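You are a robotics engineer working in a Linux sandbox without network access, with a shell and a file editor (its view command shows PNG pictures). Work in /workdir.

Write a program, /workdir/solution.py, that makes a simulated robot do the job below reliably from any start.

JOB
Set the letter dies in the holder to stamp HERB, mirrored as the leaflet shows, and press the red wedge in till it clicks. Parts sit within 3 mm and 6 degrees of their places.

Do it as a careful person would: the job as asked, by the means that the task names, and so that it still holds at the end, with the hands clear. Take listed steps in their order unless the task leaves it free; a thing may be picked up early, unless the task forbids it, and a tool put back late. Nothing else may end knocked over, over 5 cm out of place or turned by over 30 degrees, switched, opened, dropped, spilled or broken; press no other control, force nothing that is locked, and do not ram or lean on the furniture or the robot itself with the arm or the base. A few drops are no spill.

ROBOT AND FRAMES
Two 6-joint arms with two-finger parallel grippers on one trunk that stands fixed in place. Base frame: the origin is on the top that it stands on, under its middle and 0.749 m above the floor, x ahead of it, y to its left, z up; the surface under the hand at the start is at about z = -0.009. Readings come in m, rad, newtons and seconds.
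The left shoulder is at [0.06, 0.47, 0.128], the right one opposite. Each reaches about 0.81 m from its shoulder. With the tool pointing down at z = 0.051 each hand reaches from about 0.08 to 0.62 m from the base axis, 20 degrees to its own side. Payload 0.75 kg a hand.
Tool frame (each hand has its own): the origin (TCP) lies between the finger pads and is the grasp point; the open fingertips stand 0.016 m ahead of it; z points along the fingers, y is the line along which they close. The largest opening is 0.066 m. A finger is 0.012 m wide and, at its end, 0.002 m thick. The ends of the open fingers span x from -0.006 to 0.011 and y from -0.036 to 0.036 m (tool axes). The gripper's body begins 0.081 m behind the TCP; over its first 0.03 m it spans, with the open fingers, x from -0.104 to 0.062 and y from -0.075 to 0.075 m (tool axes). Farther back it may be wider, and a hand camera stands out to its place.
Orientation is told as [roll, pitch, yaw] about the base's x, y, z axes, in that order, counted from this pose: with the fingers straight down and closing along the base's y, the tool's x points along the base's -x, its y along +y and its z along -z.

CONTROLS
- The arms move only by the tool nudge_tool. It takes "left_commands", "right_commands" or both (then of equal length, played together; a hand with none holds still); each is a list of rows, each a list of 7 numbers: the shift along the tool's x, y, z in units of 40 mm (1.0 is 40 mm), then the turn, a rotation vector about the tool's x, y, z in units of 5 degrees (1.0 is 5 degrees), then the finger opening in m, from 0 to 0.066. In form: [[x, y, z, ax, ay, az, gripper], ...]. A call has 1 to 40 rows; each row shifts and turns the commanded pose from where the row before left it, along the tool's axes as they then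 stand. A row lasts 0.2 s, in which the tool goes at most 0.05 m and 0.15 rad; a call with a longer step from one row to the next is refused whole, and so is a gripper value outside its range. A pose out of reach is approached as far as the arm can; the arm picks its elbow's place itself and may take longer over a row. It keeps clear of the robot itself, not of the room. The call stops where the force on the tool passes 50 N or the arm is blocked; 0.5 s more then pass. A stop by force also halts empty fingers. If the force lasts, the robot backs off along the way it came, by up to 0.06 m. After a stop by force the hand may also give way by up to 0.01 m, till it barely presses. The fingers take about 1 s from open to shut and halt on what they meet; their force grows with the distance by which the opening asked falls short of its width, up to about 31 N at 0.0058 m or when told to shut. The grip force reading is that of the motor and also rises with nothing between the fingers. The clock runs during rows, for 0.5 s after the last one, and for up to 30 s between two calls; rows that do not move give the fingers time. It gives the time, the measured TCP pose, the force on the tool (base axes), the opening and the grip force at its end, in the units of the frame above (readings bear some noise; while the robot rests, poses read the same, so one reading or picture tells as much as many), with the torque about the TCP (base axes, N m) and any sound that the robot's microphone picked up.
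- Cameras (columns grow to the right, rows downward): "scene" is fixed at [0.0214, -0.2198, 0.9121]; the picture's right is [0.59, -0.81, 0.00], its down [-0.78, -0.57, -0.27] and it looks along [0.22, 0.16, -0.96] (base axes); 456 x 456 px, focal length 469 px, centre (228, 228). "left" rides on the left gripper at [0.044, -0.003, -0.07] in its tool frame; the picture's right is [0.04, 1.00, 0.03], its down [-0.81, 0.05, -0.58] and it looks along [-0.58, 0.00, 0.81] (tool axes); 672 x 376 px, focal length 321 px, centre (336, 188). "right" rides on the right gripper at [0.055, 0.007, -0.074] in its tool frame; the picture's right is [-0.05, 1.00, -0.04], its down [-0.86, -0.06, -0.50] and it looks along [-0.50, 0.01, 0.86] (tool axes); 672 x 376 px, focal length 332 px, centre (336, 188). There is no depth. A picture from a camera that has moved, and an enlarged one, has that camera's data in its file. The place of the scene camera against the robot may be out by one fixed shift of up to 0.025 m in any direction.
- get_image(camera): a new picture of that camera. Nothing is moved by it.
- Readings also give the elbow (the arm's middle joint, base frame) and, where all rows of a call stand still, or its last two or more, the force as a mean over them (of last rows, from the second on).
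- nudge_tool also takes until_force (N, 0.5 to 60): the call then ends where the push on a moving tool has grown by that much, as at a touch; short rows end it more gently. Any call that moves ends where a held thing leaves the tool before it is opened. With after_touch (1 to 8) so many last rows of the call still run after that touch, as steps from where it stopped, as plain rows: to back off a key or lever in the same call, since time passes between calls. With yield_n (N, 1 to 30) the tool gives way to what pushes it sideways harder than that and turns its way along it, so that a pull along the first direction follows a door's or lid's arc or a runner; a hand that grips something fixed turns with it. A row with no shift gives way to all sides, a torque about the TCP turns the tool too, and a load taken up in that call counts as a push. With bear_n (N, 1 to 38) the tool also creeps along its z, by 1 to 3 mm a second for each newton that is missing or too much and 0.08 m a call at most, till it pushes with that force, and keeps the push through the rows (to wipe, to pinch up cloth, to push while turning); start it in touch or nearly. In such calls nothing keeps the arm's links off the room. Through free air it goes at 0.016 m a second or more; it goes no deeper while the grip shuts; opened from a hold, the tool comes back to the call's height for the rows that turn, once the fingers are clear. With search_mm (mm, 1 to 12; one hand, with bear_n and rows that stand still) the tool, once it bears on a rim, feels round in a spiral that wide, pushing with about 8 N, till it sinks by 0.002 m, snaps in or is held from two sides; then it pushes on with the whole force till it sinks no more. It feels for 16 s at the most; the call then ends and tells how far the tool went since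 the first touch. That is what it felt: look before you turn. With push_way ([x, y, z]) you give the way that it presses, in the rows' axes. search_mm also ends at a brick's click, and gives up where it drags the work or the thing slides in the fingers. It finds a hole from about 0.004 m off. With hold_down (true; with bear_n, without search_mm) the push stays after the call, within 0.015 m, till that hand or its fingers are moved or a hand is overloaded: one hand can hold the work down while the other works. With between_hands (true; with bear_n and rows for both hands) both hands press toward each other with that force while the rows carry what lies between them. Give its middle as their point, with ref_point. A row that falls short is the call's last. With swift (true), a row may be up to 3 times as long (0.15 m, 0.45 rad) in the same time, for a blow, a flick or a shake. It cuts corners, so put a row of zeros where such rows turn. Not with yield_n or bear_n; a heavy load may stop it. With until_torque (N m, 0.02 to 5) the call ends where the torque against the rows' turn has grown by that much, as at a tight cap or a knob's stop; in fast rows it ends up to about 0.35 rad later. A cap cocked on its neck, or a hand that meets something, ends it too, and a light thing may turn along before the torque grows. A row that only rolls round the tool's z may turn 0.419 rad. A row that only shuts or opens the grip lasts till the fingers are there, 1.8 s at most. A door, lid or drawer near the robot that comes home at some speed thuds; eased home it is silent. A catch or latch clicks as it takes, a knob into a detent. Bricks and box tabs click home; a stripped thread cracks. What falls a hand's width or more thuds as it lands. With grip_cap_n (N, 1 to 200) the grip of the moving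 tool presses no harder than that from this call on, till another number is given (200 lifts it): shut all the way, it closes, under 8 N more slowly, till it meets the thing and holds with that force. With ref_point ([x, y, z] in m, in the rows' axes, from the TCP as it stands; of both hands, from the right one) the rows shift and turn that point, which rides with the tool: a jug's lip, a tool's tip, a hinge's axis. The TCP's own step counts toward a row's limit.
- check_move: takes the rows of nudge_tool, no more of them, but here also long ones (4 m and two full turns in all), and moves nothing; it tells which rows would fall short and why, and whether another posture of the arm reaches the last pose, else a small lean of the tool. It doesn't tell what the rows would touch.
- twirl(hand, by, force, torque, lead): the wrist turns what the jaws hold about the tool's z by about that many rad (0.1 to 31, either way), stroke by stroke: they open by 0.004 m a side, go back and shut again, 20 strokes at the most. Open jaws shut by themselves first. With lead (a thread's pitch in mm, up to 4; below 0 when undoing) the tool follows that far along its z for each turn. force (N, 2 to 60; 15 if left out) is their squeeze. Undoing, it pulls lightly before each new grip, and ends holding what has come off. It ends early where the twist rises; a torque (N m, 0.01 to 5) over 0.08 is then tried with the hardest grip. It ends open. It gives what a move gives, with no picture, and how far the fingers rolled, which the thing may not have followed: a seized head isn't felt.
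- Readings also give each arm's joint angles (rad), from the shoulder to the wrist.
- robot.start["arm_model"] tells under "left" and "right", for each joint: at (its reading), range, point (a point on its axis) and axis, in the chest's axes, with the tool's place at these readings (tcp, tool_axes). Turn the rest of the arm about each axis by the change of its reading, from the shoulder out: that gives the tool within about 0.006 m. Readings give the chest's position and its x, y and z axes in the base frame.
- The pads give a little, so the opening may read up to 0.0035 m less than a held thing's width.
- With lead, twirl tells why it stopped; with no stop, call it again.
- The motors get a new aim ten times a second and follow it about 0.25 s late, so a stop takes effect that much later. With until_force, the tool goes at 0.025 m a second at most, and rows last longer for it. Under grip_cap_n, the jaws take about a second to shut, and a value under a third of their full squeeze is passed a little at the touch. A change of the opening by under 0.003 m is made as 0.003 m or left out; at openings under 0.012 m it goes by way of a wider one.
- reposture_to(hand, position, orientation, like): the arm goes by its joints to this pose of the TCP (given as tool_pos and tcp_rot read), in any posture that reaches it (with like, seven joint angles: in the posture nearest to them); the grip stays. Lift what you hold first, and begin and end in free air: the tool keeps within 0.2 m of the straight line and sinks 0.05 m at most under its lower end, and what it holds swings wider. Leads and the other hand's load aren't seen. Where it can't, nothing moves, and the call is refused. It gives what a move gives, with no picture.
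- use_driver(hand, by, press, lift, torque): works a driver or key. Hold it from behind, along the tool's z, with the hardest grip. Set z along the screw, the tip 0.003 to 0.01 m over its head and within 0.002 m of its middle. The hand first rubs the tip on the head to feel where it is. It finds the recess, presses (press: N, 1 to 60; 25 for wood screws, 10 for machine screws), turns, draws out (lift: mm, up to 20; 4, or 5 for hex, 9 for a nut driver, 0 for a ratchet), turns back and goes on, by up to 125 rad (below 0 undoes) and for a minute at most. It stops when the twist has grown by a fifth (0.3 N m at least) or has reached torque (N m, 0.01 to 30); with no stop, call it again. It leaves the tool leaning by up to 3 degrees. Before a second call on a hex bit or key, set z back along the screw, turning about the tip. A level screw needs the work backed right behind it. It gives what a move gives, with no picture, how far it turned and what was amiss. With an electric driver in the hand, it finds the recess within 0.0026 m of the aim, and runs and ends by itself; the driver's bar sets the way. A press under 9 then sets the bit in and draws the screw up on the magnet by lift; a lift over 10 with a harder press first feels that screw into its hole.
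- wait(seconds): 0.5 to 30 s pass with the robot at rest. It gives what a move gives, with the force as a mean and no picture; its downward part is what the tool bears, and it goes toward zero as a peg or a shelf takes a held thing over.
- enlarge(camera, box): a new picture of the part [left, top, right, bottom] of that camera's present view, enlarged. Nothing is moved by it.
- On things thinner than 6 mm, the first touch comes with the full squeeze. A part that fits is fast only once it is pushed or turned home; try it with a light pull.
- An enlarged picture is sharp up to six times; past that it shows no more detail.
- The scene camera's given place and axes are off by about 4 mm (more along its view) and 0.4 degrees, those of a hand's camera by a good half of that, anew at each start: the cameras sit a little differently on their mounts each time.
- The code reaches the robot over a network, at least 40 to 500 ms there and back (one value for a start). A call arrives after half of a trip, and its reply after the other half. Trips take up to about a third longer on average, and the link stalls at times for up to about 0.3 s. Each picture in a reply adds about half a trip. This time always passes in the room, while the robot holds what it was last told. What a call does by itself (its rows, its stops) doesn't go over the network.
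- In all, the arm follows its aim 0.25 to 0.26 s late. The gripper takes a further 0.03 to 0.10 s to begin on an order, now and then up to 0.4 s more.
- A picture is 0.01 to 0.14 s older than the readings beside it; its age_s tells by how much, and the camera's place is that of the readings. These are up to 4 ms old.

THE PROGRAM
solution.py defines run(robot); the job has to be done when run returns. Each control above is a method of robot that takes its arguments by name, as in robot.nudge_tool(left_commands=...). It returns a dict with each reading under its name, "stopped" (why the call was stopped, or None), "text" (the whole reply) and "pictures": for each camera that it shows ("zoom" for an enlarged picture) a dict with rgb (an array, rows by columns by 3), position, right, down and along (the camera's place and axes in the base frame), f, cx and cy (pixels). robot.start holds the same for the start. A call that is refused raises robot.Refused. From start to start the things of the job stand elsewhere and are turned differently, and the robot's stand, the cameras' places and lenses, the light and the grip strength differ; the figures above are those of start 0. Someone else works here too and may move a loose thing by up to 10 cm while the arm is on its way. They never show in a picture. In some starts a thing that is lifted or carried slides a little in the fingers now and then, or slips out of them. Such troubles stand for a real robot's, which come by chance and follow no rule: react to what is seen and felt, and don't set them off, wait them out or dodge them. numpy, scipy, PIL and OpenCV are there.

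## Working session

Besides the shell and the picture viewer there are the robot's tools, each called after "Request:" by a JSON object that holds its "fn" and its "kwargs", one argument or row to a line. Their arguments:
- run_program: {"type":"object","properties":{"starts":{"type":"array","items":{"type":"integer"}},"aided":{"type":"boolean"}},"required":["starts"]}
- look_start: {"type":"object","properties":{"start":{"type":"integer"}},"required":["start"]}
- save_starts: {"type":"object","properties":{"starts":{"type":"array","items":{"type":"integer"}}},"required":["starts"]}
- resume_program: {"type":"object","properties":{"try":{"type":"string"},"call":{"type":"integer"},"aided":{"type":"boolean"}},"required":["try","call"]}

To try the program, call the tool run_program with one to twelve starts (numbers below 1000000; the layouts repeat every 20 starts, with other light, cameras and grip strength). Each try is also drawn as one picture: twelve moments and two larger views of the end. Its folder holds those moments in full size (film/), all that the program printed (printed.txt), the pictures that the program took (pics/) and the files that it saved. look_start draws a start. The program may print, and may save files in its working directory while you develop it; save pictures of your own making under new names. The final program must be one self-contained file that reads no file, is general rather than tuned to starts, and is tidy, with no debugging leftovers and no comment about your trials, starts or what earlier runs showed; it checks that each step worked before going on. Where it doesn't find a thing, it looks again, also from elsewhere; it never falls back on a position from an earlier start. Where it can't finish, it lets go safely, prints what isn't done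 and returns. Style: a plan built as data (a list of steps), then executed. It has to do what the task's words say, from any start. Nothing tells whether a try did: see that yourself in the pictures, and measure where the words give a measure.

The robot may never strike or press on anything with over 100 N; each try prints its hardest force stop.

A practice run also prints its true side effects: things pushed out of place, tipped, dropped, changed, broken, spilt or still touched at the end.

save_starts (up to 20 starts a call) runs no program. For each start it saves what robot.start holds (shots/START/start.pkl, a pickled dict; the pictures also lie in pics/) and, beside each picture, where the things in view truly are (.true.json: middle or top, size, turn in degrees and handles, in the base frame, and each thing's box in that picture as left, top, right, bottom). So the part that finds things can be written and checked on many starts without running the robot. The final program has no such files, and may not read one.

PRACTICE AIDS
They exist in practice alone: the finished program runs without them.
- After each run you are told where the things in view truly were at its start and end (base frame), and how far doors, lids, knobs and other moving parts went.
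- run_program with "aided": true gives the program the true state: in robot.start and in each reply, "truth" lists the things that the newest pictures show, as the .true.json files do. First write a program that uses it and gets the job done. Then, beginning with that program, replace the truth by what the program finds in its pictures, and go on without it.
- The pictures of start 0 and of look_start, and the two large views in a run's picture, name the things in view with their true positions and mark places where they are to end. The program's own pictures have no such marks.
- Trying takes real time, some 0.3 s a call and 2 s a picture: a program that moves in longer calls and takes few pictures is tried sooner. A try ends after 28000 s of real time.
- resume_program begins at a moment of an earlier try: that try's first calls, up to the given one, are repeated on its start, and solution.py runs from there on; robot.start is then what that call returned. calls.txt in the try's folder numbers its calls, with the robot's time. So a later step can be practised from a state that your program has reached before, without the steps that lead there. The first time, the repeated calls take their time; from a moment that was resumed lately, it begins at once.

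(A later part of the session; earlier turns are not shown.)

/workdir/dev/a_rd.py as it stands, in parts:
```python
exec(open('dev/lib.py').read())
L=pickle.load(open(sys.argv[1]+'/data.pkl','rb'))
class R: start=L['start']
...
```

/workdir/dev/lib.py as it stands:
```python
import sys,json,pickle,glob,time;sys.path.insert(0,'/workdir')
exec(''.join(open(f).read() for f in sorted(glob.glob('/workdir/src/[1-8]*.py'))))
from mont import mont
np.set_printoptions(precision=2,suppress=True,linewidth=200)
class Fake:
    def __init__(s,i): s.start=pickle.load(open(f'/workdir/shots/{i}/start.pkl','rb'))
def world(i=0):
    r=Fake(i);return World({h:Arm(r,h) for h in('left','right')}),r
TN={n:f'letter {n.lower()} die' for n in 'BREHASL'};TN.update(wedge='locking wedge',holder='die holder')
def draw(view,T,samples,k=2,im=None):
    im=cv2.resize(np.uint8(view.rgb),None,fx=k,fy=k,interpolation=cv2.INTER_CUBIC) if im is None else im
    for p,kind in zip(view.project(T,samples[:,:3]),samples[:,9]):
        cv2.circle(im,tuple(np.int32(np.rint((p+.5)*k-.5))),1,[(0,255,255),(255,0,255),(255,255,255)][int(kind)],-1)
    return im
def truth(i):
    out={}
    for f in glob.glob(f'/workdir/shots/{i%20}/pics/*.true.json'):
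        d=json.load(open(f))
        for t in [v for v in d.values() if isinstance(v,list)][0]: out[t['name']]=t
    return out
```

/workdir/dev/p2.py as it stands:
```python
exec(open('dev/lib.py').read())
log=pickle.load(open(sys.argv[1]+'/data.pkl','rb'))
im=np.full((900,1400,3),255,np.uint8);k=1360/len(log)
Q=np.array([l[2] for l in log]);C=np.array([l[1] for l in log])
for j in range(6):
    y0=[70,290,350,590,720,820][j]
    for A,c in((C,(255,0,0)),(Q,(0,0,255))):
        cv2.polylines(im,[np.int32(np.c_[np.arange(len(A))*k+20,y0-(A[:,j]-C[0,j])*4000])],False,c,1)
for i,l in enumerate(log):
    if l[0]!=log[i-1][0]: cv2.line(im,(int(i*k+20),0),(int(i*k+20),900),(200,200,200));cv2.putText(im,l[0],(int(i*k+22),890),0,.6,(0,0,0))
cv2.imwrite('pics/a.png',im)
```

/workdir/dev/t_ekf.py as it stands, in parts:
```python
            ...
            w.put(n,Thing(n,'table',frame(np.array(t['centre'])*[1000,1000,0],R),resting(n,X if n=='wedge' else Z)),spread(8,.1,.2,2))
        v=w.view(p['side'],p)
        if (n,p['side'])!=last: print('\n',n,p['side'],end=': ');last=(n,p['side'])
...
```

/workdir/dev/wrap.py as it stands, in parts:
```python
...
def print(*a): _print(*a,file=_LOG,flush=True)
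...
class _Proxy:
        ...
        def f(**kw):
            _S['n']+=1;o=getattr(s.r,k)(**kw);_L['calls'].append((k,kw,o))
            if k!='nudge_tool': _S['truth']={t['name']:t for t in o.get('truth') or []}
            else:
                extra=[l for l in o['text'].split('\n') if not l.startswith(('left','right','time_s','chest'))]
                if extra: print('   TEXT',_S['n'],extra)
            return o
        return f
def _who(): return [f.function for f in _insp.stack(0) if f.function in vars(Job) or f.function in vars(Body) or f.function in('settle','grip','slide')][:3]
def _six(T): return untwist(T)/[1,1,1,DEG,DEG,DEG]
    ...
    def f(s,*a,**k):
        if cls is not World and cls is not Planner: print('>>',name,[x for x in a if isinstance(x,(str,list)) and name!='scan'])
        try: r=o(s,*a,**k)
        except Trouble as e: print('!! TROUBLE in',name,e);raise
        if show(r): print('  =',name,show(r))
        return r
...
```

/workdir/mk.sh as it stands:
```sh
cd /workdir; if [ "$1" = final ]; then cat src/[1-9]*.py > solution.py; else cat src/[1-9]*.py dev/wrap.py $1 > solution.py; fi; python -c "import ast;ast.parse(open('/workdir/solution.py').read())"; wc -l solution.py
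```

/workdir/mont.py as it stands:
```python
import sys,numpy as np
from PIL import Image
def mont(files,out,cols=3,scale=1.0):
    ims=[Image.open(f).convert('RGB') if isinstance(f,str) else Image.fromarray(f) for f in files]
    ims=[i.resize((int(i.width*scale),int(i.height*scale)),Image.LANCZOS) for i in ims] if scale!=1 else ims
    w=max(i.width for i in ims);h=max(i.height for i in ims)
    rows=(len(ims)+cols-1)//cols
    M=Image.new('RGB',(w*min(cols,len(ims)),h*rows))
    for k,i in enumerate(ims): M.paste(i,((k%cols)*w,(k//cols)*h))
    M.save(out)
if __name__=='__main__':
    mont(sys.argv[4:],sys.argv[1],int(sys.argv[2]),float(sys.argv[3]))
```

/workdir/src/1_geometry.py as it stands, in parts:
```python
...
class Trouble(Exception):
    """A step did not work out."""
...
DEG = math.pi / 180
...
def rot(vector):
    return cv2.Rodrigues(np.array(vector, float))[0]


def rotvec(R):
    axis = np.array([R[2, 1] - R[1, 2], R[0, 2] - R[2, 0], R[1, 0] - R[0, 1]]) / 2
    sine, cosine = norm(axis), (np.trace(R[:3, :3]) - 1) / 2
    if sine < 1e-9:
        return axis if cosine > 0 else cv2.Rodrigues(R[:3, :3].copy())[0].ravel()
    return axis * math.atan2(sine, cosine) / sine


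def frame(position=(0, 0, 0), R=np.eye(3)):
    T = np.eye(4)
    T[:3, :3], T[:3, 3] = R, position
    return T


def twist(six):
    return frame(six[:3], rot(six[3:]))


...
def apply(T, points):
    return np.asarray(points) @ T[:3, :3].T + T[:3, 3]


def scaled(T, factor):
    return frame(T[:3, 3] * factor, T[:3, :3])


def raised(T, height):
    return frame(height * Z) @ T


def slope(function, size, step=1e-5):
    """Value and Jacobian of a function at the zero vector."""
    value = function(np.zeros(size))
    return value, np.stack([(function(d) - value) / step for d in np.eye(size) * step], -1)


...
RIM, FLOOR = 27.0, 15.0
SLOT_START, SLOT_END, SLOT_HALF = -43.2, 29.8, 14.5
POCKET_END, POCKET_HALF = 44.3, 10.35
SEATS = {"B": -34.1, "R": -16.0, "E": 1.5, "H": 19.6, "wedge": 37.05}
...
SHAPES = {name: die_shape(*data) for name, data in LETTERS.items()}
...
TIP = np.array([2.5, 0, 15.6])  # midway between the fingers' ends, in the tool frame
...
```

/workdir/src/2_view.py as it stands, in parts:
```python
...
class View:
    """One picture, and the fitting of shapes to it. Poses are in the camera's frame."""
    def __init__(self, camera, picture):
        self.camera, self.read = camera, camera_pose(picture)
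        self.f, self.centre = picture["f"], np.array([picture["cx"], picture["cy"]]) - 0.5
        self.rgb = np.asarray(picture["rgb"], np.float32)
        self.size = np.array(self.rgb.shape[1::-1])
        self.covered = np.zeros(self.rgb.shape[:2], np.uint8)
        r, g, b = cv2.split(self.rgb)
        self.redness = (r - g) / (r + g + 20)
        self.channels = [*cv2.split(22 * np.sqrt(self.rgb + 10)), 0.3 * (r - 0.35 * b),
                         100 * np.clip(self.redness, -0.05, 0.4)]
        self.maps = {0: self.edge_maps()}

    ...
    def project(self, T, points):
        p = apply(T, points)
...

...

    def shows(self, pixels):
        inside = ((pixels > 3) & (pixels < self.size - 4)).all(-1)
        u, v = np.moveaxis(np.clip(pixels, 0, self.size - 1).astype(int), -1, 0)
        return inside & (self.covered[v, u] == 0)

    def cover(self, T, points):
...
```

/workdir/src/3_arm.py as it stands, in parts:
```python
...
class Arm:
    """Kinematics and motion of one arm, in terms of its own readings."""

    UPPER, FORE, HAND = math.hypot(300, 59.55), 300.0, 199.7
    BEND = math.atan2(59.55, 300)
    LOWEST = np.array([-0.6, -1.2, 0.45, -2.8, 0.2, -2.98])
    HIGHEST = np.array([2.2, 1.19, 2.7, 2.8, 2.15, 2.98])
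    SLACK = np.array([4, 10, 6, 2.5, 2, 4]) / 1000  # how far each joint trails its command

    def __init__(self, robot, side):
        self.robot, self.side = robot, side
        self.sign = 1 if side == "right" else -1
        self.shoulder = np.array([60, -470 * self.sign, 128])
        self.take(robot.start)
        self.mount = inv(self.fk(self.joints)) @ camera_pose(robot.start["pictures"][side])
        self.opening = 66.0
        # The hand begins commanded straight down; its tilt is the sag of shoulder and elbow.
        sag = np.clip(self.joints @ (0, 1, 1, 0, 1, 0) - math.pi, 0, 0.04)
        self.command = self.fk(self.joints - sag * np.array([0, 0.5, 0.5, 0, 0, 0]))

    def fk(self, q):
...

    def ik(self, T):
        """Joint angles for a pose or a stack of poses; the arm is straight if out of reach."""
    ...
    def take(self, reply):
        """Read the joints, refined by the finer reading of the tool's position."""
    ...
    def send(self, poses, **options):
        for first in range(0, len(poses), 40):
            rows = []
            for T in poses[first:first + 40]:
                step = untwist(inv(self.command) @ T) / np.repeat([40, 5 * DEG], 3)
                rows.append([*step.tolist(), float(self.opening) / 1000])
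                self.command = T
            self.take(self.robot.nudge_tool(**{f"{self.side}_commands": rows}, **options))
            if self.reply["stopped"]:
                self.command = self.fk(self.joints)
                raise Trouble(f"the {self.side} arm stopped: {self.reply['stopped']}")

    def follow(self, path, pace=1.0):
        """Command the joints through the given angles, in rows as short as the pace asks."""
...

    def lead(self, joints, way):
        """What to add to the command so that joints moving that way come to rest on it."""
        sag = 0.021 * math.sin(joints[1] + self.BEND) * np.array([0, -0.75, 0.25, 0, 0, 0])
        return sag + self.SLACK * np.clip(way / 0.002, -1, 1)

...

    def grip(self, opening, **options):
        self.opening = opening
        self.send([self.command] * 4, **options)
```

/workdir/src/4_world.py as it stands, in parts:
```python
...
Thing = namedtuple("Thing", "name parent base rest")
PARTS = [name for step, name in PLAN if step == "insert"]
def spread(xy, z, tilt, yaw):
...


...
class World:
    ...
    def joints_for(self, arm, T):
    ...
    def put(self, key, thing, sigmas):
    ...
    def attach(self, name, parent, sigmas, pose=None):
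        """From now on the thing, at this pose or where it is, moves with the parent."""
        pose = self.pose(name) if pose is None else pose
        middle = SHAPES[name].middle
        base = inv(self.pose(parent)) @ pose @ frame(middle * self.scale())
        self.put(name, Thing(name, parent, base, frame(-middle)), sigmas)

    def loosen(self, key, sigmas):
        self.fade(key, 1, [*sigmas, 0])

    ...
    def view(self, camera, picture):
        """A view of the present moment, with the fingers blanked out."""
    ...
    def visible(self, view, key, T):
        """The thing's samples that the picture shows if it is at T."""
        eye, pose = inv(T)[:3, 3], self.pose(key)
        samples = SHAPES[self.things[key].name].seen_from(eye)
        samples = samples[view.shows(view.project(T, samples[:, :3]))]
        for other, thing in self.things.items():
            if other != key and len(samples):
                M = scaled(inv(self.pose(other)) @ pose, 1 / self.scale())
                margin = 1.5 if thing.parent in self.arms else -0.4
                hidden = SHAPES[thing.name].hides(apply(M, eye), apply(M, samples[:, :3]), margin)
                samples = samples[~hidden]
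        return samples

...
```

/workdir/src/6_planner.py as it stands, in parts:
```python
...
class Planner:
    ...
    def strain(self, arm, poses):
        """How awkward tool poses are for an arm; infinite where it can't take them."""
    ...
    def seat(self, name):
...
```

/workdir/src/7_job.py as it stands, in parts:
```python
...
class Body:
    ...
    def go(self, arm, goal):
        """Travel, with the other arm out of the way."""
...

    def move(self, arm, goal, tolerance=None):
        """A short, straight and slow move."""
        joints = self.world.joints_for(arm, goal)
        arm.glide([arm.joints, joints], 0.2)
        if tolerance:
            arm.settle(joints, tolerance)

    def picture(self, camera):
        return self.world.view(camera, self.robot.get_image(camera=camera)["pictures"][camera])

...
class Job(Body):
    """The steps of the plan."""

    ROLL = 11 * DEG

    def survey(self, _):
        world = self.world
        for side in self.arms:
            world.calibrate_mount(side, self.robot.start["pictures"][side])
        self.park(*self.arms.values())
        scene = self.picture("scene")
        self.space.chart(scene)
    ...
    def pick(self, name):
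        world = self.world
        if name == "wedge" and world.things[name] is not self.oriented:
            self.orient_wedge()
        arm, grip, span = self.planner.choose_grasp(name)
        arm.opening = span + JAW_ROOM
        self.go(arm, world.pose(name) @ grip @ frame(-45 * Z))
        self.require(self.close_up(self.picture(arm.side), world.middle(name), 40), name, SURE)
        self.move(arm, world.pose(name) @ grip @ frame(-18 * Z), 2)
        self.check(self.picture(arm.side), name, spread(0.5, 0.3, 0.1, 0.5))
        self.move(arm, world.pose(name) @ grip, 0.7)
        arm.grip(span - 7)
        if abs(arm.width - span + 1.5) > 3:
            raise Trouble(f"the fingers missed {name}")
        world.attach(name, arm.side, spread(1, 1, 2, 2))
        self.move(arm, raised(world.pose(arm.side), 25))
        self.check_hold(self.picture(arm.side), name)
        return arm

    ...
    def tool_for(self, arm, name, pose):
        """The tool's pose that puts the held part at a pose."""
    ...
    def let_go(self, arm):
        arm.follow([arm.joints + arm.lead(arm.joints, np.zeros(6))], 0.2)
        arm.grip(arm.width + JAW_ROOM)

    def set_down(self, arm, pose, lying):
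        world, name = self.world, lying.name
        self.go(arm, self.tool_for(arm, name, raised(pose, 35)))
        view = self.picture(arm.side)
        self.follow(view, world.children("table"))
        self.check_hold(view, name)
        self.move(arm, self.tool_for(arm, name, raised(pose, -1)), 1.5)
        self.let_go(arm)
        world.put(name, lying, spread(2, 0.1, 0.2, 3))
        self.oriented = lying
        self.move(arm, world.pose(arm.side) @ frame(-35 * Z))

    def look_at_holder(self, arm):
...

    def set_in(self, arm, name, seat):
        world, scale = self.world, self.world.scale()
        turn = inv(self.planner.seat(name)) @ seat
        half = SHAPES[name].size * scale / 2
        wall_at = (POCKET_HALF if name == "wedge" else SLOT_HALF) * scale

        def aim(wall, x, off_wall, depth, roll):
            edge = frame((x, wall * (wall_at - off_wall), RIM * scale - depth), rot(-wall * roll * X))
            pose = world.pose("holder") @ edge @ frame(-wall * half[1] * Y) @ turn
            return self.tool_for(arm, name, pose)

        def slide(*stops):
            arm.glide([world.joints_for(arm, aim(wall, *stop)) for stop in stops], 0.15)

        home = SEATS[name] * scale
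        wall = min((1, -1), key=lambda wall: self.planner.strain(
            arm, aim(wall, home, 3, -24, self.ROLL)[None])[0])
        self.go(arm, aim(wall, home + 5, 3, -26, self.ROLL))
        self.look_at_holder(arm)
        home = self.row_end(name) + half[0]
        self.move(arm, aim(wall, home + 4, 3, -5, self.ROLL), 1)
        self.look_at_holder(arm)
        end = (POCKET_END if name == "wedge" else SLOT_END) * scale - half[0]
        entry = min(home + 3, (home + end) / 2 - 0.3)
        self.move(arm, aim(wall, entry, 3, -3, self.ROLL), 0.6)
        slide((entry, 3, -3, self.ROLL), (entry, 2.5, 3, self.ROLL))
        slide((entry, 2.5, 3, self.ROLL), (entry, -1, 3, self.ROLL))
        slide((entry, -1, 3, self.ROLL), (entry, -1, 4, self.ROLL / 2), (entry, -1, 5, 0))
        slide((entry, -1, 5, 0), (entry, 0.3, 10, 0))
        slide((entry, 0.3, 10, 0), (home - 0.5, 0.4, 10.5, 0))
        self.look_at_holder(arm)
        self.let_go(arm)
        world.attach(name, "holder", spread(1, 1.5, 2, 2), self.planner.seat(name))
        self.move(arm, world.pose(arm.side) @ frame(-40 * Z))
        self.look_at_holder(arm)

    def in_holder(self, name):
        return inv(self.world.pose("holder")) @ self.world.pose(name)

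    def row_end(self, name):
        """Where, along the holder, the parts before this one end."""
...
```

Request:
{"fn": "run_program", "kwargs": {
  "starts": [5],
  "aided": true
}}

```text
start 5: the program ran to its end; ended at 370 s after 169 calls; force stops 0; side effects: none; picture: runs/011_start5/film.png
truly, at the start (base frame, m): letter b die middle [0.323, 0.08, 0.011], turned 152.0 degrees; letter r die middle [0.303, -0.16, 0.011], turned -59.0 degrees; letter e die middle [0.246, -0.115, 0.011], turned 54.0 degrees; letter h die middle [0.115, -0.116, 0.011], turned -79.0 degrees; locking wedge middle [0.391, -0.155, 0.004], turned 115.0 degrees; die holder middle [0.24, 0.054, 0.011], turned -67.0 degrees; leaflet middle [0.569, -0.002, 0.12], turned -90.0 degrees; letter s die middle [0.276, 0.209, 0.011], turned 88.0 degrees; letter l die middle [0.32, -0.213, 0.011], turned -99.0 degrees; letter a die middle [0.204, 0.186, 0.011], turned -91.0 degrees; herb soap bar middle [0.399, 0.411, 0.015], turned -21.0 degrees
truly, at the end (base frame, m): letter b die middle [0.323, 0.08, 0.011], turned 152.0 degrees; letter e die middle [0.246, -0.115, 0.011], turned 54.0 degrees; letter h die middle [0.115, -0.116, 0.011], turned -79.0 degrees; locking wedge middle [0.391, -0.155, 0.004], turned 115.0 degrees; die holder middle [0.24, 0.054, 0.011], turned -67.0 degrees; herb soap bar middle [0.399, 0.411, 0.015], turned -21.0 degrees; letter a die middle [0.204, 0.186, 0.011], turned -91.0 degrees; letter s die middle [0.276, 0.209, 0.011], turned 88.0 degrees; leaflet middle [0.569, -0.002, 0.12], turned -90.0 degrees
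```

```bash
cd /workdir && python dev/p2.py runs/011_start5
```

```text
(no output)
```

View /workdir/pics/a.png

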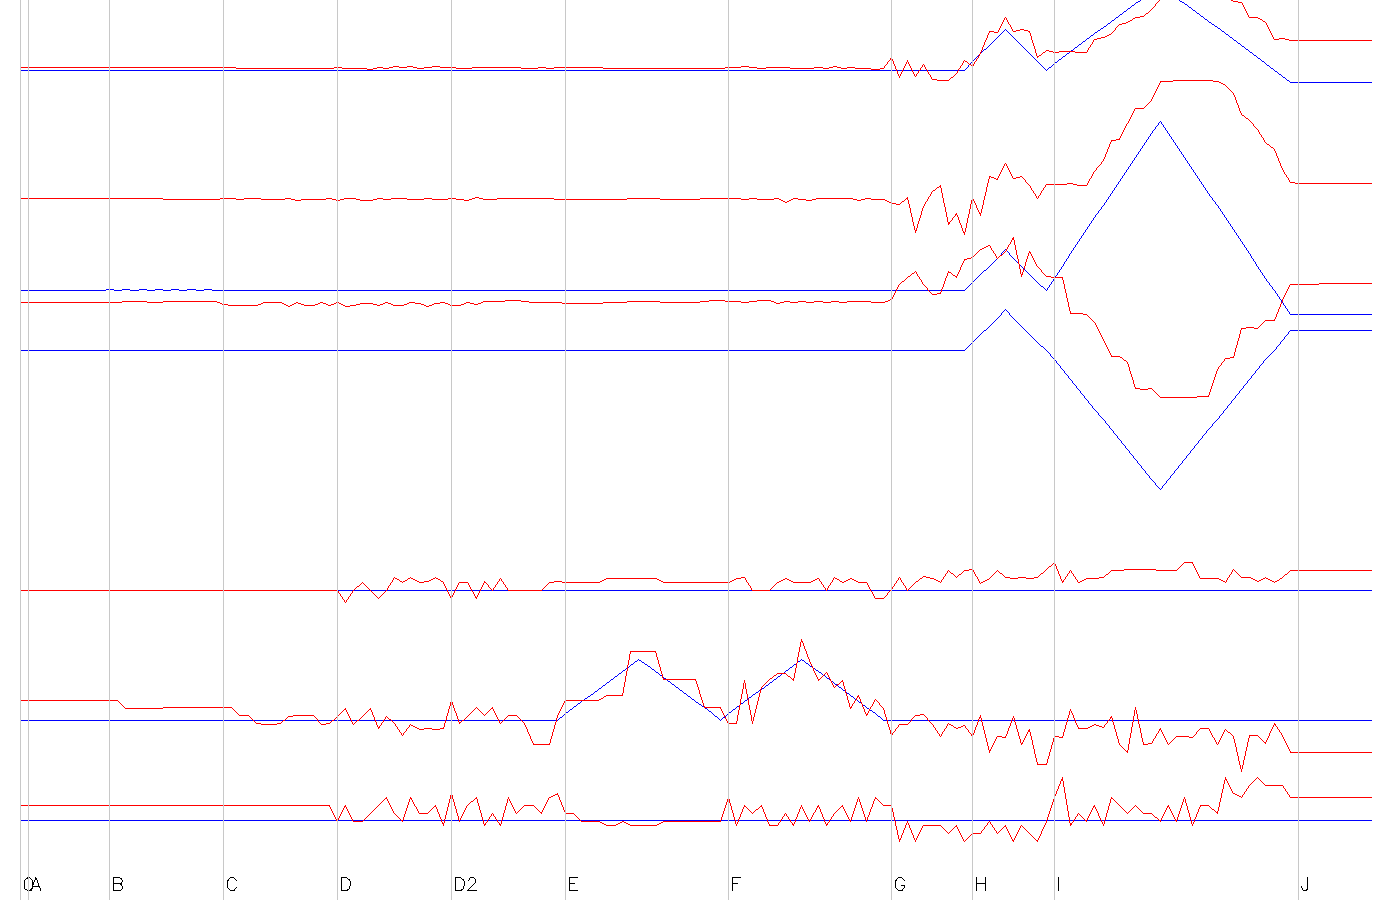

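```bash
cd /workdir && cat > dev/a_sag.py <<'E'
exec(open('dev/lib.py').read())
np.set_printoptions(precision=1,floatmode='fixed')
for d in sys.argv[1:]:
  L=pickle.load(open(d+'/data.pkl','rb'))
  class R: start=L['start']
  for side in('left','right'):
    a=Arm(R,side);rows=[];c=a.command
    for k,kw,o in L['calls']:
        if k!='nudge_tool' or side+'_commands' not in kw: continue
        if o['stopped'] or len(kw)>1: break
        q0=a.joints;cs=[a.ik(c)]
        for r in kw[side+'_commands']: c=c@twist(np.array(r[:6])*np.repeat([40,5*DEG],3));cs.append(a.ik(c))
        a.take(o);last=cs[-1]-cs[max(-3,-len(cs))];dq=a.joints-q0
        rows.append((a.joints,(cs[-1]-a.joints)*1000,np.where((abs(dq)>.004)&(dq*last>0),np.sign(dq),0)))
    Q,e,s=map(np.array,zip(*rows));T=np.array([a.fk(q) for q in Q])
    lever=np.array([-slope(lambda d:apply(a.fk(q+d),[0,0,-100]),6)[1][2] for q in Q])/1000
    out=[]
    for j in range(6):
        m=s[:,j]!=0;A=np.c_[s[m,j],lever[m,j]+(j in(0,5))];x=np.linalg.lstsq(A,e[m,j],rcond=None)[0]
        for _ in range(5): wt=1/np.hypot(3,e[m,j]-A@x);x=np.linalg.lstsq(A*wt[:,None],e[m,j]*wt,rcond=None)[0]
        out.append(f'{x} ({1.48*np.median(abs(e[m,j]-A@x)):.1f})')
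    print(d[-8:],side[0],len(Q),*out)
E
python dev/a_sag.py runs/009_start5
```

```text
9_start5 l 31 [4.4 0.6] (1.7) [ 12.3 -41.2] (2.5) [  8.3 -26.0] (1.9) [  1.1 -73.2] (1.2) [  1.0 663.5] (4.3) [ 4.4 -0.3] (3.5)
9_start5 r 144 [5.4 1.2] (1.9) [ 11.8 -45.2] (2.9) [  8.1 -43.2] (3.7) [   2.2 -108.4] (3.9) [  0.9 -53.3] (4.6) [2.7 1.5] (4.7)
```

```bash
cd /workdir && cat > dev/show.py <<'E'
exec(open('dev/lib.py').read())
L=pickle.load(open(glob.glob('runs/'+sys.argv[1])[0]+'/data.pkl','rb'));ims=[]
for n in map(int,sys.argv[2:]):
    p=list(L['calls'][abs(n)-1][2]['pictures'].values())[0];v=View('x',p);im=p['rgb'].copy()
    for key,(m,_,q,T,S) in {f[1]:f for f in L['fits'] if f[0]==n}.items(): draw(v,T,S,1,im)
    cv2.putText(im,str(n),(5,20),0,.6,(255,255,0));ims.append(im)
mont(ims,'pics/a.png',2)
E
grep -v "TEXT\|settle" runs/009_start5/log.txt | awk '/insert \[.wedge/{p=1} p{print}' | cut -c1-170 | head -34
```

```text
>> insert ['wedge']
>> pick ['wedge']
>> orient_wedge []
194 r follow<travel<go 20 F [1.0 1.5 3.8] w65.9   [ 351.7 -187.2   50.4]
   196 fit r wedge 0.90 [ 0.5  1.5  1.8 -1.5  0.3  0.0] 
  = choose_grasp right y[0.0 1.0 0.0] z[-1.0  0.0 -0.0]
197 r follow<travel<go 19 F [2.3 0.5 4.6] w33.9   [ 388.1 -161.4   51.5]
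   199 fit r wedge 0.85 [ 1.3 -0.7 -0.5  0.5 -0.4  0.0] 
200 r follow<move<pick 7 F [1.5 1.1 2.9] w33.9   [ 388.0 -160.4   24.4]
   202 fit r wedge 0.70 [ 0.5 -0.2  0.1 -0.3 -0.2 -0.1] 
203 r follow<move<pick 6 F [1.1 1.5 4.1] w33.9   [ 387.8 -158.4    6.4]
206 r grip<pick<insert 4 F [1.2 2.9 1.3] w19.9   [ 387.3 -159.4    2.5]
207 r follow<move<pick 8 F [-0.3 -0.8 -5.8] w19.9  ('wedge',) [203.0  55.3  15.0  -1.7  90.0   0.2]
   208 fit r wedge 0.86 [-1.8  0.1  0.0 -0.1 -0.7 -0.4] rel[203.1  55.2  13.2  -2.0  90.7  -0.2] TRUE mid[214.4  55.6   2.8] 110.0 90
  = choose_target table [128.7  71.0   3.4] up[1.0 0.0 0.0]
>> set_down []
209 r follow<travel<go 19 F [-0.6  1.1  2.9] w19.9  ('wedge',) [-94.9 -94.8  27.9  -6.3  89.3   6.6]
   210 fit r holder 0.93 [ 0.5 -1.5 -0.3 -0.4 -0.0  0.3] 
   210 fit r S 0.79 [ 0.9  1.2 -0.0  0.0 -0.1  0.8] 
   210 fit r wedge 0.92 [-0.5  0.2  0.2  0.5  2.6 -0.1] rel[-95.8 -93.4  28.0  -6.0  86.8   7.0] TRUE mid[-83.3 -92.9  14.8] -152.0 88
211 r follow<move<set_down 9 F [-0.2 10.9  7.7] w19.9  ('wedge',) [-95.3 -94.5  -8.1  -6.1  89.2   6.7]
218 r follow<let_go<set_down 4 F [-0.3 -4.4 -1.6] w19.9  ('wedge',) [-93.1 -97.1  -8.1  -6.6  88.6   6.5]
219 r grip<let_go<set_down 4 F [0.0 2.6 0.1] w32.8  ('wedge',) [-93.6 -95.5  -8.2  -6.4  88.8   6.9]
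220 r follow<move<set_down 9 F [-0.2  2.2 -3.9] w32.8   [138.4  52.5  34.3]
>> pick ['wedge']
  = choose_grasp right y[0.0 1.0 0.0] z[-0.7  0.0 -0.7]
221 r follow<travel<go 17 F [-0.4 -0.2  3.0] w32.8   [152.1  26.4  35.1]
   223 fit r wedge 0.93 [ 0.5  3.1  3.4  0.3  0.5 -0.2] 
224 r follow<move<pick 7 F [-2.3 -7.1  3.3] w32.8   [146.4  38.6  16.5]
   227 fit r wedge 0.91 [-0.6 -0.1 -0.6  0.3  0.2  0.1] 
228 r follow<move<pick 5 F [-1.7 -8.1  2.4] w32.8   [139.8  50.1   5.0]
234 r grip<pick<insert 4 F [3.6 8.4 0.0] w19.9   [137.5  54.0   4.3]
235 r follow<move<pick 8 F [ 0.2  0.5 -5.9] w19.9  ('wedge',) [-91.2 -99.2  12.5  -6.8  88.7   6.6]
   236 fit r wedge 0.96 [-0.2 -1.0 -0.3  0.5  0.2 -0.2] rel[-91.6 -98.3  12.4  -7.4  88.5   6.8] TRUE mid[-78.2 -96.1  -0.2] -169.0 89
```

```bash
cd /workdir && grep " 238 fit" runs/009_start5/log.txt | cut -c1-100; python dev/show.py 009_start5 238 202 189 193
```

```text
   238 fit r holder 0.86 [ 1.1 -0.6 -0.9 -0.2 -0.3  0.2] 
   238 fit r E 0.63 [-0.2 -0.3  0.6 -0.3 -0.2  0.1] rel[-0.5 -0.1 -0.2 -0.8  0.4 -0.4] TRUE mid[-0.2
   238 fit r R 0.89 [-0.4 -0.2  0.4  0.2  0.1  0.0] rel[ 0.4 -0.5  0.7 -1.3  0.7 -0.2] TRUE mid[ 0.5
   238 fit r B 0.89 [-0.0  0.1  0.0  0.1 -0.1 -0.2] rel[-0.1 -0.2  0.1 -1.1  1.3 -0.1] TRUE mid[ 0.5
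   238 fit r H -0.41 [-0.2  2.6  0.7 -0.3 -0.7 -2.1] rel[-0.0  0.0 -0.0 -0.0  0.0 -0.0] TRUE mid[ 2.
   238 fit r wedge 0.45 [ 0.4 -0.1  1.1 -1.3 -2.5 -0.5] rel[ 4.1  1.3 42.9 11.5  0.1  0.1] TRUE mid[
   238 fit r wedge 0.49 [ 1.0 -2.2  2.1 -7.3 -3.2  2.5] rel[ 4.1  1.3 42.9 11.5  0.1  0.1] TRUE mid[
```

View /workdir/pics/a.png

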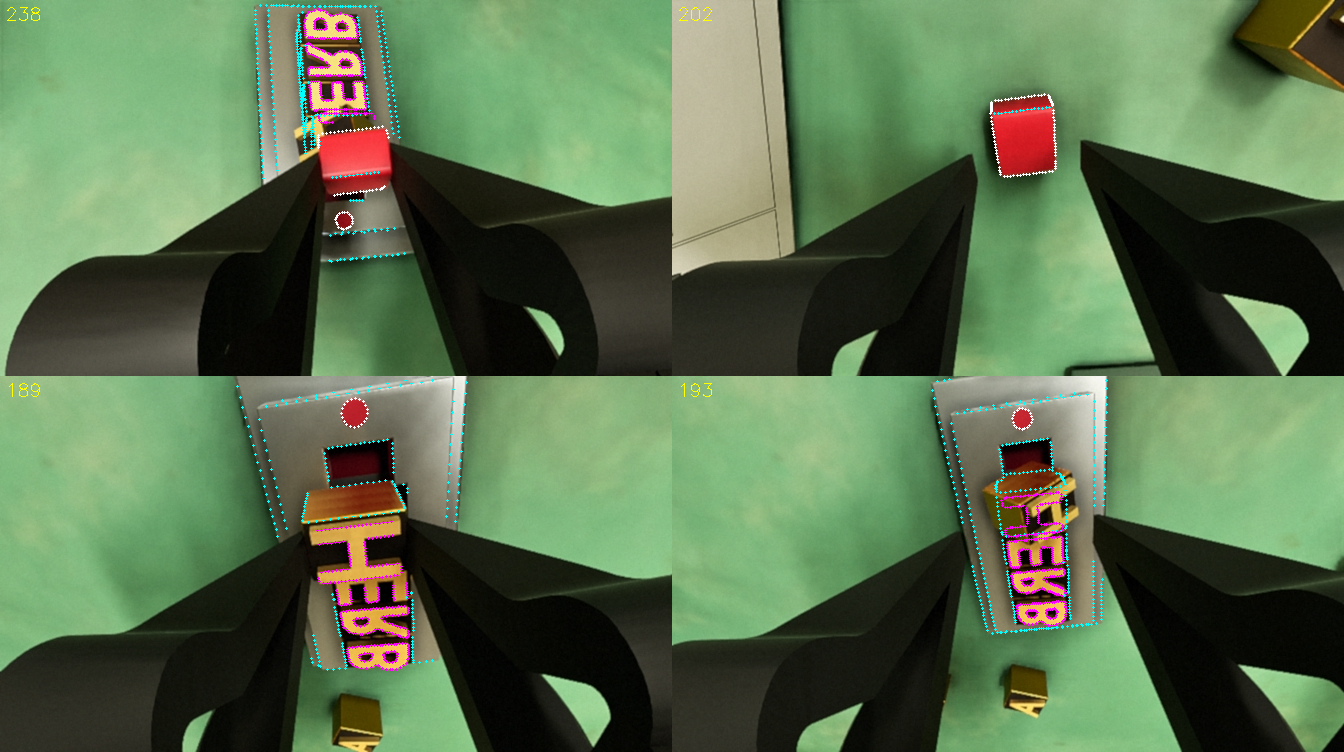

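```bash
cd /workdir && cp src/2_view.py /tmp/v.py; for v in "0.7 * (sq[0] - sq[1])" "0.4 * (r - g)" "np.clip(sq[0] - sq[1], -15, 120)" ; do python - "$v" <<'E'
import sys
s=open('/tmp/v.py').read()
s=s.replace('''        self.channels = [*cv2.split(22 * np.sqrt(self.rgb + 10)), 0.3 * (r - 0.35 * b),
                         100 * np.clip(self.redness, -0.05, 0.4)]''','''        sq = cv2.split(22 * np.sqrt(self.rgb + 10))
        self.channels = [*sq, 0.3 * (r - 0.35 * b), '''+sys.argv[1]+']')
open('/workdir/src/2_view.py','w').write(s)
E
echo "$v"; sed "s/^        v=w.view(p\['side'\],p)/&;w.loosen(n,spread(1,.2,.3,1))/" dev/t_ekf.py > /tmp/t.py; python /tmp/t.py 5 7 12 | grep "^ wedge"; done
```

```text
0.7 * (sq[0] - sq[1])
 wedge right: (0.87)0.88 (0.99)0.99z (0.91)0.92 (0.90)0.95z (0.83)0.82 (0.92)0.93z (0.83)0.88 (0.81)0.91z (0.82)0.86 (0.73)0.84z (0.88)0.87 (0.73)0.88z (0.86)0.88 (0.75)0.89z 
 wedge left: (0.90)0.90 (0.99)0.99z (0.88)0.92 (0.85)0.96z (0.89)0.89 (0.91)0.93z (0.85)0.92 (0.79)0.94z (0.79)0.84 (0.43)0.89z (0.89)0.91 (0.79)0.95z (0.80)0.84 (0.71)0.90z 
 wedge right: (0.92)0.93 (0.95)0.97z (0.89)0.94 (0.81)0.95z (0.92)0.92 (0.86)0.96z (0.89)0.88 (0.77)0.89z (0.86)0.86 (0.70)0.88z (0.89)0.93 (0.77)0.93z (0.90)0.88 (0.94)0.88z 
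0.4 * (r - g)
 wedge right: (0.94)0.94 (0.98)0.98z (0.90)0.91 (0.85)0.91z (0.82)0.81 (0.86)0.87z (0.83)0.88 (0.77)0.86z (0.82)0.86 (0.65)0.78z (0.88)0.87 (0.70)0.85z (0.86)0.89 (0.70)0.85z 
 wedge left: (0.95)0.96 (0.96)0.97z (0.78)0.82 (0.73)0.84z (0.84)0.85 (0.64)0.75z (0.74)0.79 (0.66)0.80z (0.67)0.71 (0.44)0.73z (0.79)0.80 (0.65)0.79z (0.68)0.71 (0.49)0.77z 
 wedge right: (0.91)0.93 (0.92)0.94z (0.85)0.90 (0.73)0.90z (0.83)0.83 (0.76)0.87z (0.84)0.83 (0.68)0.77z (0.82)0.84 (0.60)0.79z (0.87)0.91 (0.72)0.87z (0.83)0.82 (0.80)0.80z 
np.clip(sq[0] - sq[1], -15, 120)
 wedge right: (0.80)0.81 (0.99)0.99z (0.88)0.87 (0.85)0.92z (0.82)0.79 (0.93)0.94z (0.83)0.89 (0.74)0.85z (0.80)0.85 (0.65)0.77z (0.86)0.86 (0.70)0.87z (0.84)0.89 (0.64)0.86z 
 wedge left: (0.88)0.88 (0.99)0.99z (0.87)0.93 (0.84)0.97z (0.88)0.87 (0.91)0.93z (0.84)0.93 (0.79)0.95z (0.79)0.85 (0.44)0.91z (0.89)0.92 (0.79)0.96z (0.81)0.85 (0.69)0.92z 
 wedge right: (0.87)0.89 (0.96)0.98z (0.87)0.94 (0.81)0.96z (0.93)0.92 (0.87)0.96z (0.88)0.89 (0.76)0.91z (0.83)0.85 (0.68)0.90z (0.88)0.92 (0.77)0.92z (0.89)0.89 (0.96)0.91z 
```

```bash
cd /workdir && python - <<'E'
s=open('/tmp/v.py').read()
s=s.replace('''        self.channels = [*cv2.split(22 * np.sqrt(self.rgb + 10)), 0.3 * (r - 0.35 * b),
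                         100 * np.clip(self.redness, -0.05, 0.4)]''','''        tones = cv2.split(22 * np.sqrt(self.rgb + 10))
        self.channels = [*tones, 0.3 * (r - 0.35 * b), 0.7 * (tones[0] - tones[1])]''')
s=s.replace('''    def shows(self, pixels):''','''    def shows(self, pixels, held=False):''').replace("(self.covered[v, u] == 0)\n","((self.covered[v, u] == 0) | held)\n")
open('/workdir/src/2_view.py','w').write(s)

s=open('/workdir/src/4_world.py').read()
s=s.replace('''        samples = samples[view.shows(view.project(T, samples[:, :3]))]
        for other''','''        held = self.things[key].parent == view.camera
        samples = samples[view.shows(view.project(T, samples[:, :3]), held)]
        for other''')
a=s.index("        middle = SHAPES[name].middle\n");b=s.index("    def loosen(")
s=s[:a]+'''        local, middle = inv(self.pose(parent)) @ pose, SHAPES[name].middle
        rest = scaled(local, 0) @ frame(-middle)
        self.put(name, Thing(name, parent, frame(apply(local, middle * self.scale())), rest), sigmas)

'''+s[b:]
open('/workdir/src/4_world.py','w').write(s)

s=open('/workdir/src/3_arm.py').read()
s=s.replace('''    SLACK = np.array([4, 10, 6, 2.5, 2, 4]) / 1000  # how far each joint trails its command
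''','''    SAG = np.array([0, 44, 38, 90, 60, 0]) / 1e6  # under the arm's weight, per mm of lever
''').replace('''        self.opening = 66.0
''','''        self.opening = 66.0
        self.slack = np.array([4.5, 11.5, 7, 0.8, 0.5, 2.5]) / 1000  # lag by friction
        self.drift = np.zeros(6)
''')
a=s.index("    def lead(");b=s.index("    def grip(")
s=s[:a]+'''    def lead(self, joints, way=0):
        """What to add to the command so that joints moving that way come to rest on it."""
        lever = slope(lambda d: apply(self.fk(joints + d), -100 * Z), 6)[1][2]
        return self.drift + self.SAG * lever + self.slack * np.sign(way)

    def glide(self, path, pace=1.0):
        """Take up the slack where the path begins, then move along it."""
        ways = np.diff(path, axis=0)
        self.follow([q + self.lead(q, way) for q, way in zip(path, [ways[0], *ways])], pace)

    def creep(self, goal, free):
        """A slow move. In free air, what it falls short by corrects the next one."""
        start, way = self.joints, np.sign(goal - self.joints)
        self.glide([start, goal], 0.2)
        if free:
            lag = self.ik(self.command) - self.joints - self.lead(self.joints)
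            moved = (self.joints - start) * way > 0.0015
            surprise = lag - np.where(moved, self.slack * way, lag.clip(-self.slack, self.slack))
            surprise = surprise.clip(-0.008, 0.008)
            self.drift = (self.drift + 0.6 * surprise).clip(-0.025, 0.025)
            self.slack[:3] = (self.slack + 0.15 * surprise * way).clip(0.002, 0.02)[:3]

    def spare(self, goal, point, leeway):
        """Joint angles that put a point of the tool where the goal does, left to the wrist
        as long as the sticky waist, shoulder and elbow are within the leeway of the goal."""
        wanted = self.fk(goal)
        movers = abs(goal - self.joints) >= (leeway[0], 0, leeway[2], 0, 0, 0)

        def miss(joints):
            T = self.fk(joints)
            return np.r_[(apply(T, point) - apply(wanted, point)) * (1, 1, 0.15),
                         8 * rotvec(T @ inv(wanted))]

        for _ in range(2):
            joints = np.where(movers, goal, self.joints)
            error, J = slope(lambda d: miss(joints + d), 6)
            joints[movers] -= np.linalg.pinv(J[:, movers]) @ error
            movers[1] = abs(joints[1] - self.joints[1]) >= leeway[1]
        return joints

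'''+s[b:]
open('/workdir/src/3_arm.py','w').write(s)

s=open('/workdir/src/7_job.py').read()
a=s.index("    def move(");b=s.index("    def picture(")
s=s[:a]+'''    def move(self, arm, goal, point=TIP, leeway=(0.004, 0.002, 0.008), free=True):
        """A short and slow move that is most exact at a point of the tool. Gives its miss."""
        arm.creep(arm.spare(self.world.joints_for(arm, goal), point, leeway), free)
        return apply(self.world.pose(arm.side), point) - apply(goal, point)

    def settle(self, arm, goal, tolerance, point=TIP):
        """Move until the point is within the tolerance sideways, and near its height."""
        miss = self.move(arm, goal, point)
        for _ in range(8):
            if norm(miss[:2]) < tolerance and abs(miss[2]) < 1 + tolerance:
                break
            miss = self.move(arm, goal, point, (0.007, 0.0025, 0.014))
        if norm(miss) > 3 + tolerance:
            raise Trouble(f"the {arm.side} hand is held up")

'''+s[b:]
s=s.replace("self.move(arm, world.pose(name) @ grip @ frame(-18 * Z), 2)","self.settle(arm, world.pose(name) @ grip @ frame(-18 * Z), 2)")
s=s.replace("self.move(arm, world.pose(name) @ grip, 0.7)","self.settle(arm, world.pose(name) @ grip, 0.7)")
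s=s.replace("self.move(arm, self.tool_for(arm, name, raised(pose, -1)), 1.5)","self.settle(arm, self.tool_for(arm, name, raised(pose, 6)), 2)\n        self.move(arm, self.tool_for(arm, name, raised(pose, -0.5)), free=False)")
s=s.replace("arm.lead(arm.joints, np.zeros(6))","arm.lead(arm.joints)")
a=s.index("    def set_in(");b=s.index("    def in_holder(")
s=s[:a]+'''    def set_in(self, arm, name, seat):
        """Dip one edge of the tilted part into the slot, lean it on the wall, right it there."""
        world, scale = self.world, self.world.scale()
        turn = inv(self.planner.seat(name)) @ seat
        half = SHAPES[name].size * scale / 2
        end, side = np.multiply((POCKET_END, POCKET_HALF) if name == "wedge"
                                else (SLOT_END, SLOT_HALF), scale)

        def aim(x, off_wall, depth, roll):
            place = frame((x, wall * (side - off_wall), RIM * scale - depth), rot(-wall * roll * X))
            pose = world.pose("holder") @ place @ frame(-wall * half[1] * Y) @ turn
            return self.tool_for(arm, name, pose)

        def low_edge():
            return apply(inv(world.pose(arm.side)) @ world.pose(name) @ turn, wall * half[1] * Y)

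        def feel(*stop):
            miss = self.move(arm, aim(*stop), low_edge(), (0.012, 0.003, 0.025), False)
            return miss @ world.pose("holder")[:3, :3]

        home, strains = SEATS[name] * scale, {}
        for wall in (1, -1):
            strains[wall] = self.planner.strain(arm, aim(home, 2, -26, self.ROLL)[None])[0]
        wall = min(strains, key=strains.get)
        self.go(arm, aim(home + 5, 2, -28, self.ROLL))
        self.look_at_holder(arm)
        home = self.row_end(name) + half[0]
        self.settle(arm, aim(home + 4, 2, -22, self.ROLL), 2)
        self.settle(arm, aim(home + 4, 2, -4, self.ROLL), 1)
        self.look_at_holder(arm)
        entry = min(home + 3, end - half[0] - 1.2)
        self.settle(arm, aim(entry, 2, -3, self.ROLL), 0.4, low_edge())
        for depth in (2.5, 3.5, 5):
            if depth - feel(entry, 2, depth, self.ROLL)[2] > 1.3:
                break
        else:
            raise Trouble(f"{name} doesn't enter the holder")
        for depth, roll in ((2.5, 1), (3.5, 0.5), (3.5, 0.5), (4.5, 0), (4.5, 0)):
            feel(entry, -1, depth, roll * self.ROLL)
        feel(entry, 0.3, 11, 0)
        if name in PARTS[:3]:
            feel(home - 1, 0.4, 11, 0)
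        self.look_at_holder(arm)
        self.let_go(arm)
        world.attach(name, "holder", spread(1, 1.5, 2, 2), self.planner.seat(name))
        self.move(arm, world.pose(arm.side) @ frame(-40 * Z))
        self.look_at_holder(arm)

'''+s[b:]
s=s.replace("ROLL = 11","ROLL = 10")
open('/workdir/src/7_job.py','w').write(s)
s=open('/workdir/dev/wrap.py').read()
s=s.replace("if f.function in vars(Job) or f.function in vars(Body) or f.function in('settle','grip','slide')][:3]","if f.function not in('follow','move','go') and (f.function in vars(Job) or f.function in vars(Body) or f.function in('grip','feel'))][:2]")
open('/workdir/dev/wrap.py','w').write(s)
E
sh mk.sh
```

```text
1425 solution.py
```

Request:
{"fn": "run_program", "kwargs": {
  "starts": [5],
  "aided": true
}}

```text
start 5: the program ran to its end; ended at 414 s after 225 calls; force stops 0; side effects: the hand isn't clear of st h; picture: runs/012_start5/film.png
truly, at the start (base frame, m): letter b die middle [0.323, 0.08, 0.011], turned 152.0 degrees; letter r die middle [0.303, -0.16, 0.011], turned -59.0 degrees; letter e die middle [0.246, -0.115, 0.011], turned 54.0 degrees; letter h die middle [0.115, -0.116, 0.011], turned -79.0 degrees; locking wedge middle [0.391, -0.155, 0.004], turned 115.0 degrees; die holder middle [0.24, 0.054, 0.011], turned -67.0 degrees; leaflet middle [0.569, -0.002, 0.12], turned -90.0 degrees; letter s die middle [0.276, 0.209, 0.011], turned 88.0 degrees; letter l die middle [0.32, -0.213, 0.011], turned -99.0 degrees; letter a die middle [0.204, 0.186, 0.011], turned -91.0 degrees; herb soap bar middle [0.399, 0.411, 0.015], turned -21.0 degrees
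truly, at the end (base frame, m): letter b die middle [0.226, 0.088, 0.027], turned -67.0 degrees; letter r die middle [0.233, 0.07, 0.027], turned -67.0 degrees; letter e die middle [0.241, 0.054, 0.027], turned -67.0 degrees; letter h die middle [0.248, 0.036, 0.032], turned -67.0 degrees; locking wedge middle [0.255, 0.019, 0.027], turned -67.0 degrees; die holder middle [0.24, 0.055, 0.011], turned -67.0 degrees; letter a die middle [0.204, 0.186, 0.011], turned -91.0 degrees; letter s die middle [0.276, 0.209, 0.011], turned 88.0 degrees; letter l die middle [0.32, -0.213, 0.011], turned -99.0 degrees; leaflet middle [0.569, -0.002, 0.12], turned -90.0 degrees; herb soap bar middle [0.399, 0.411, 0.015], turned -21.0 degrees
```

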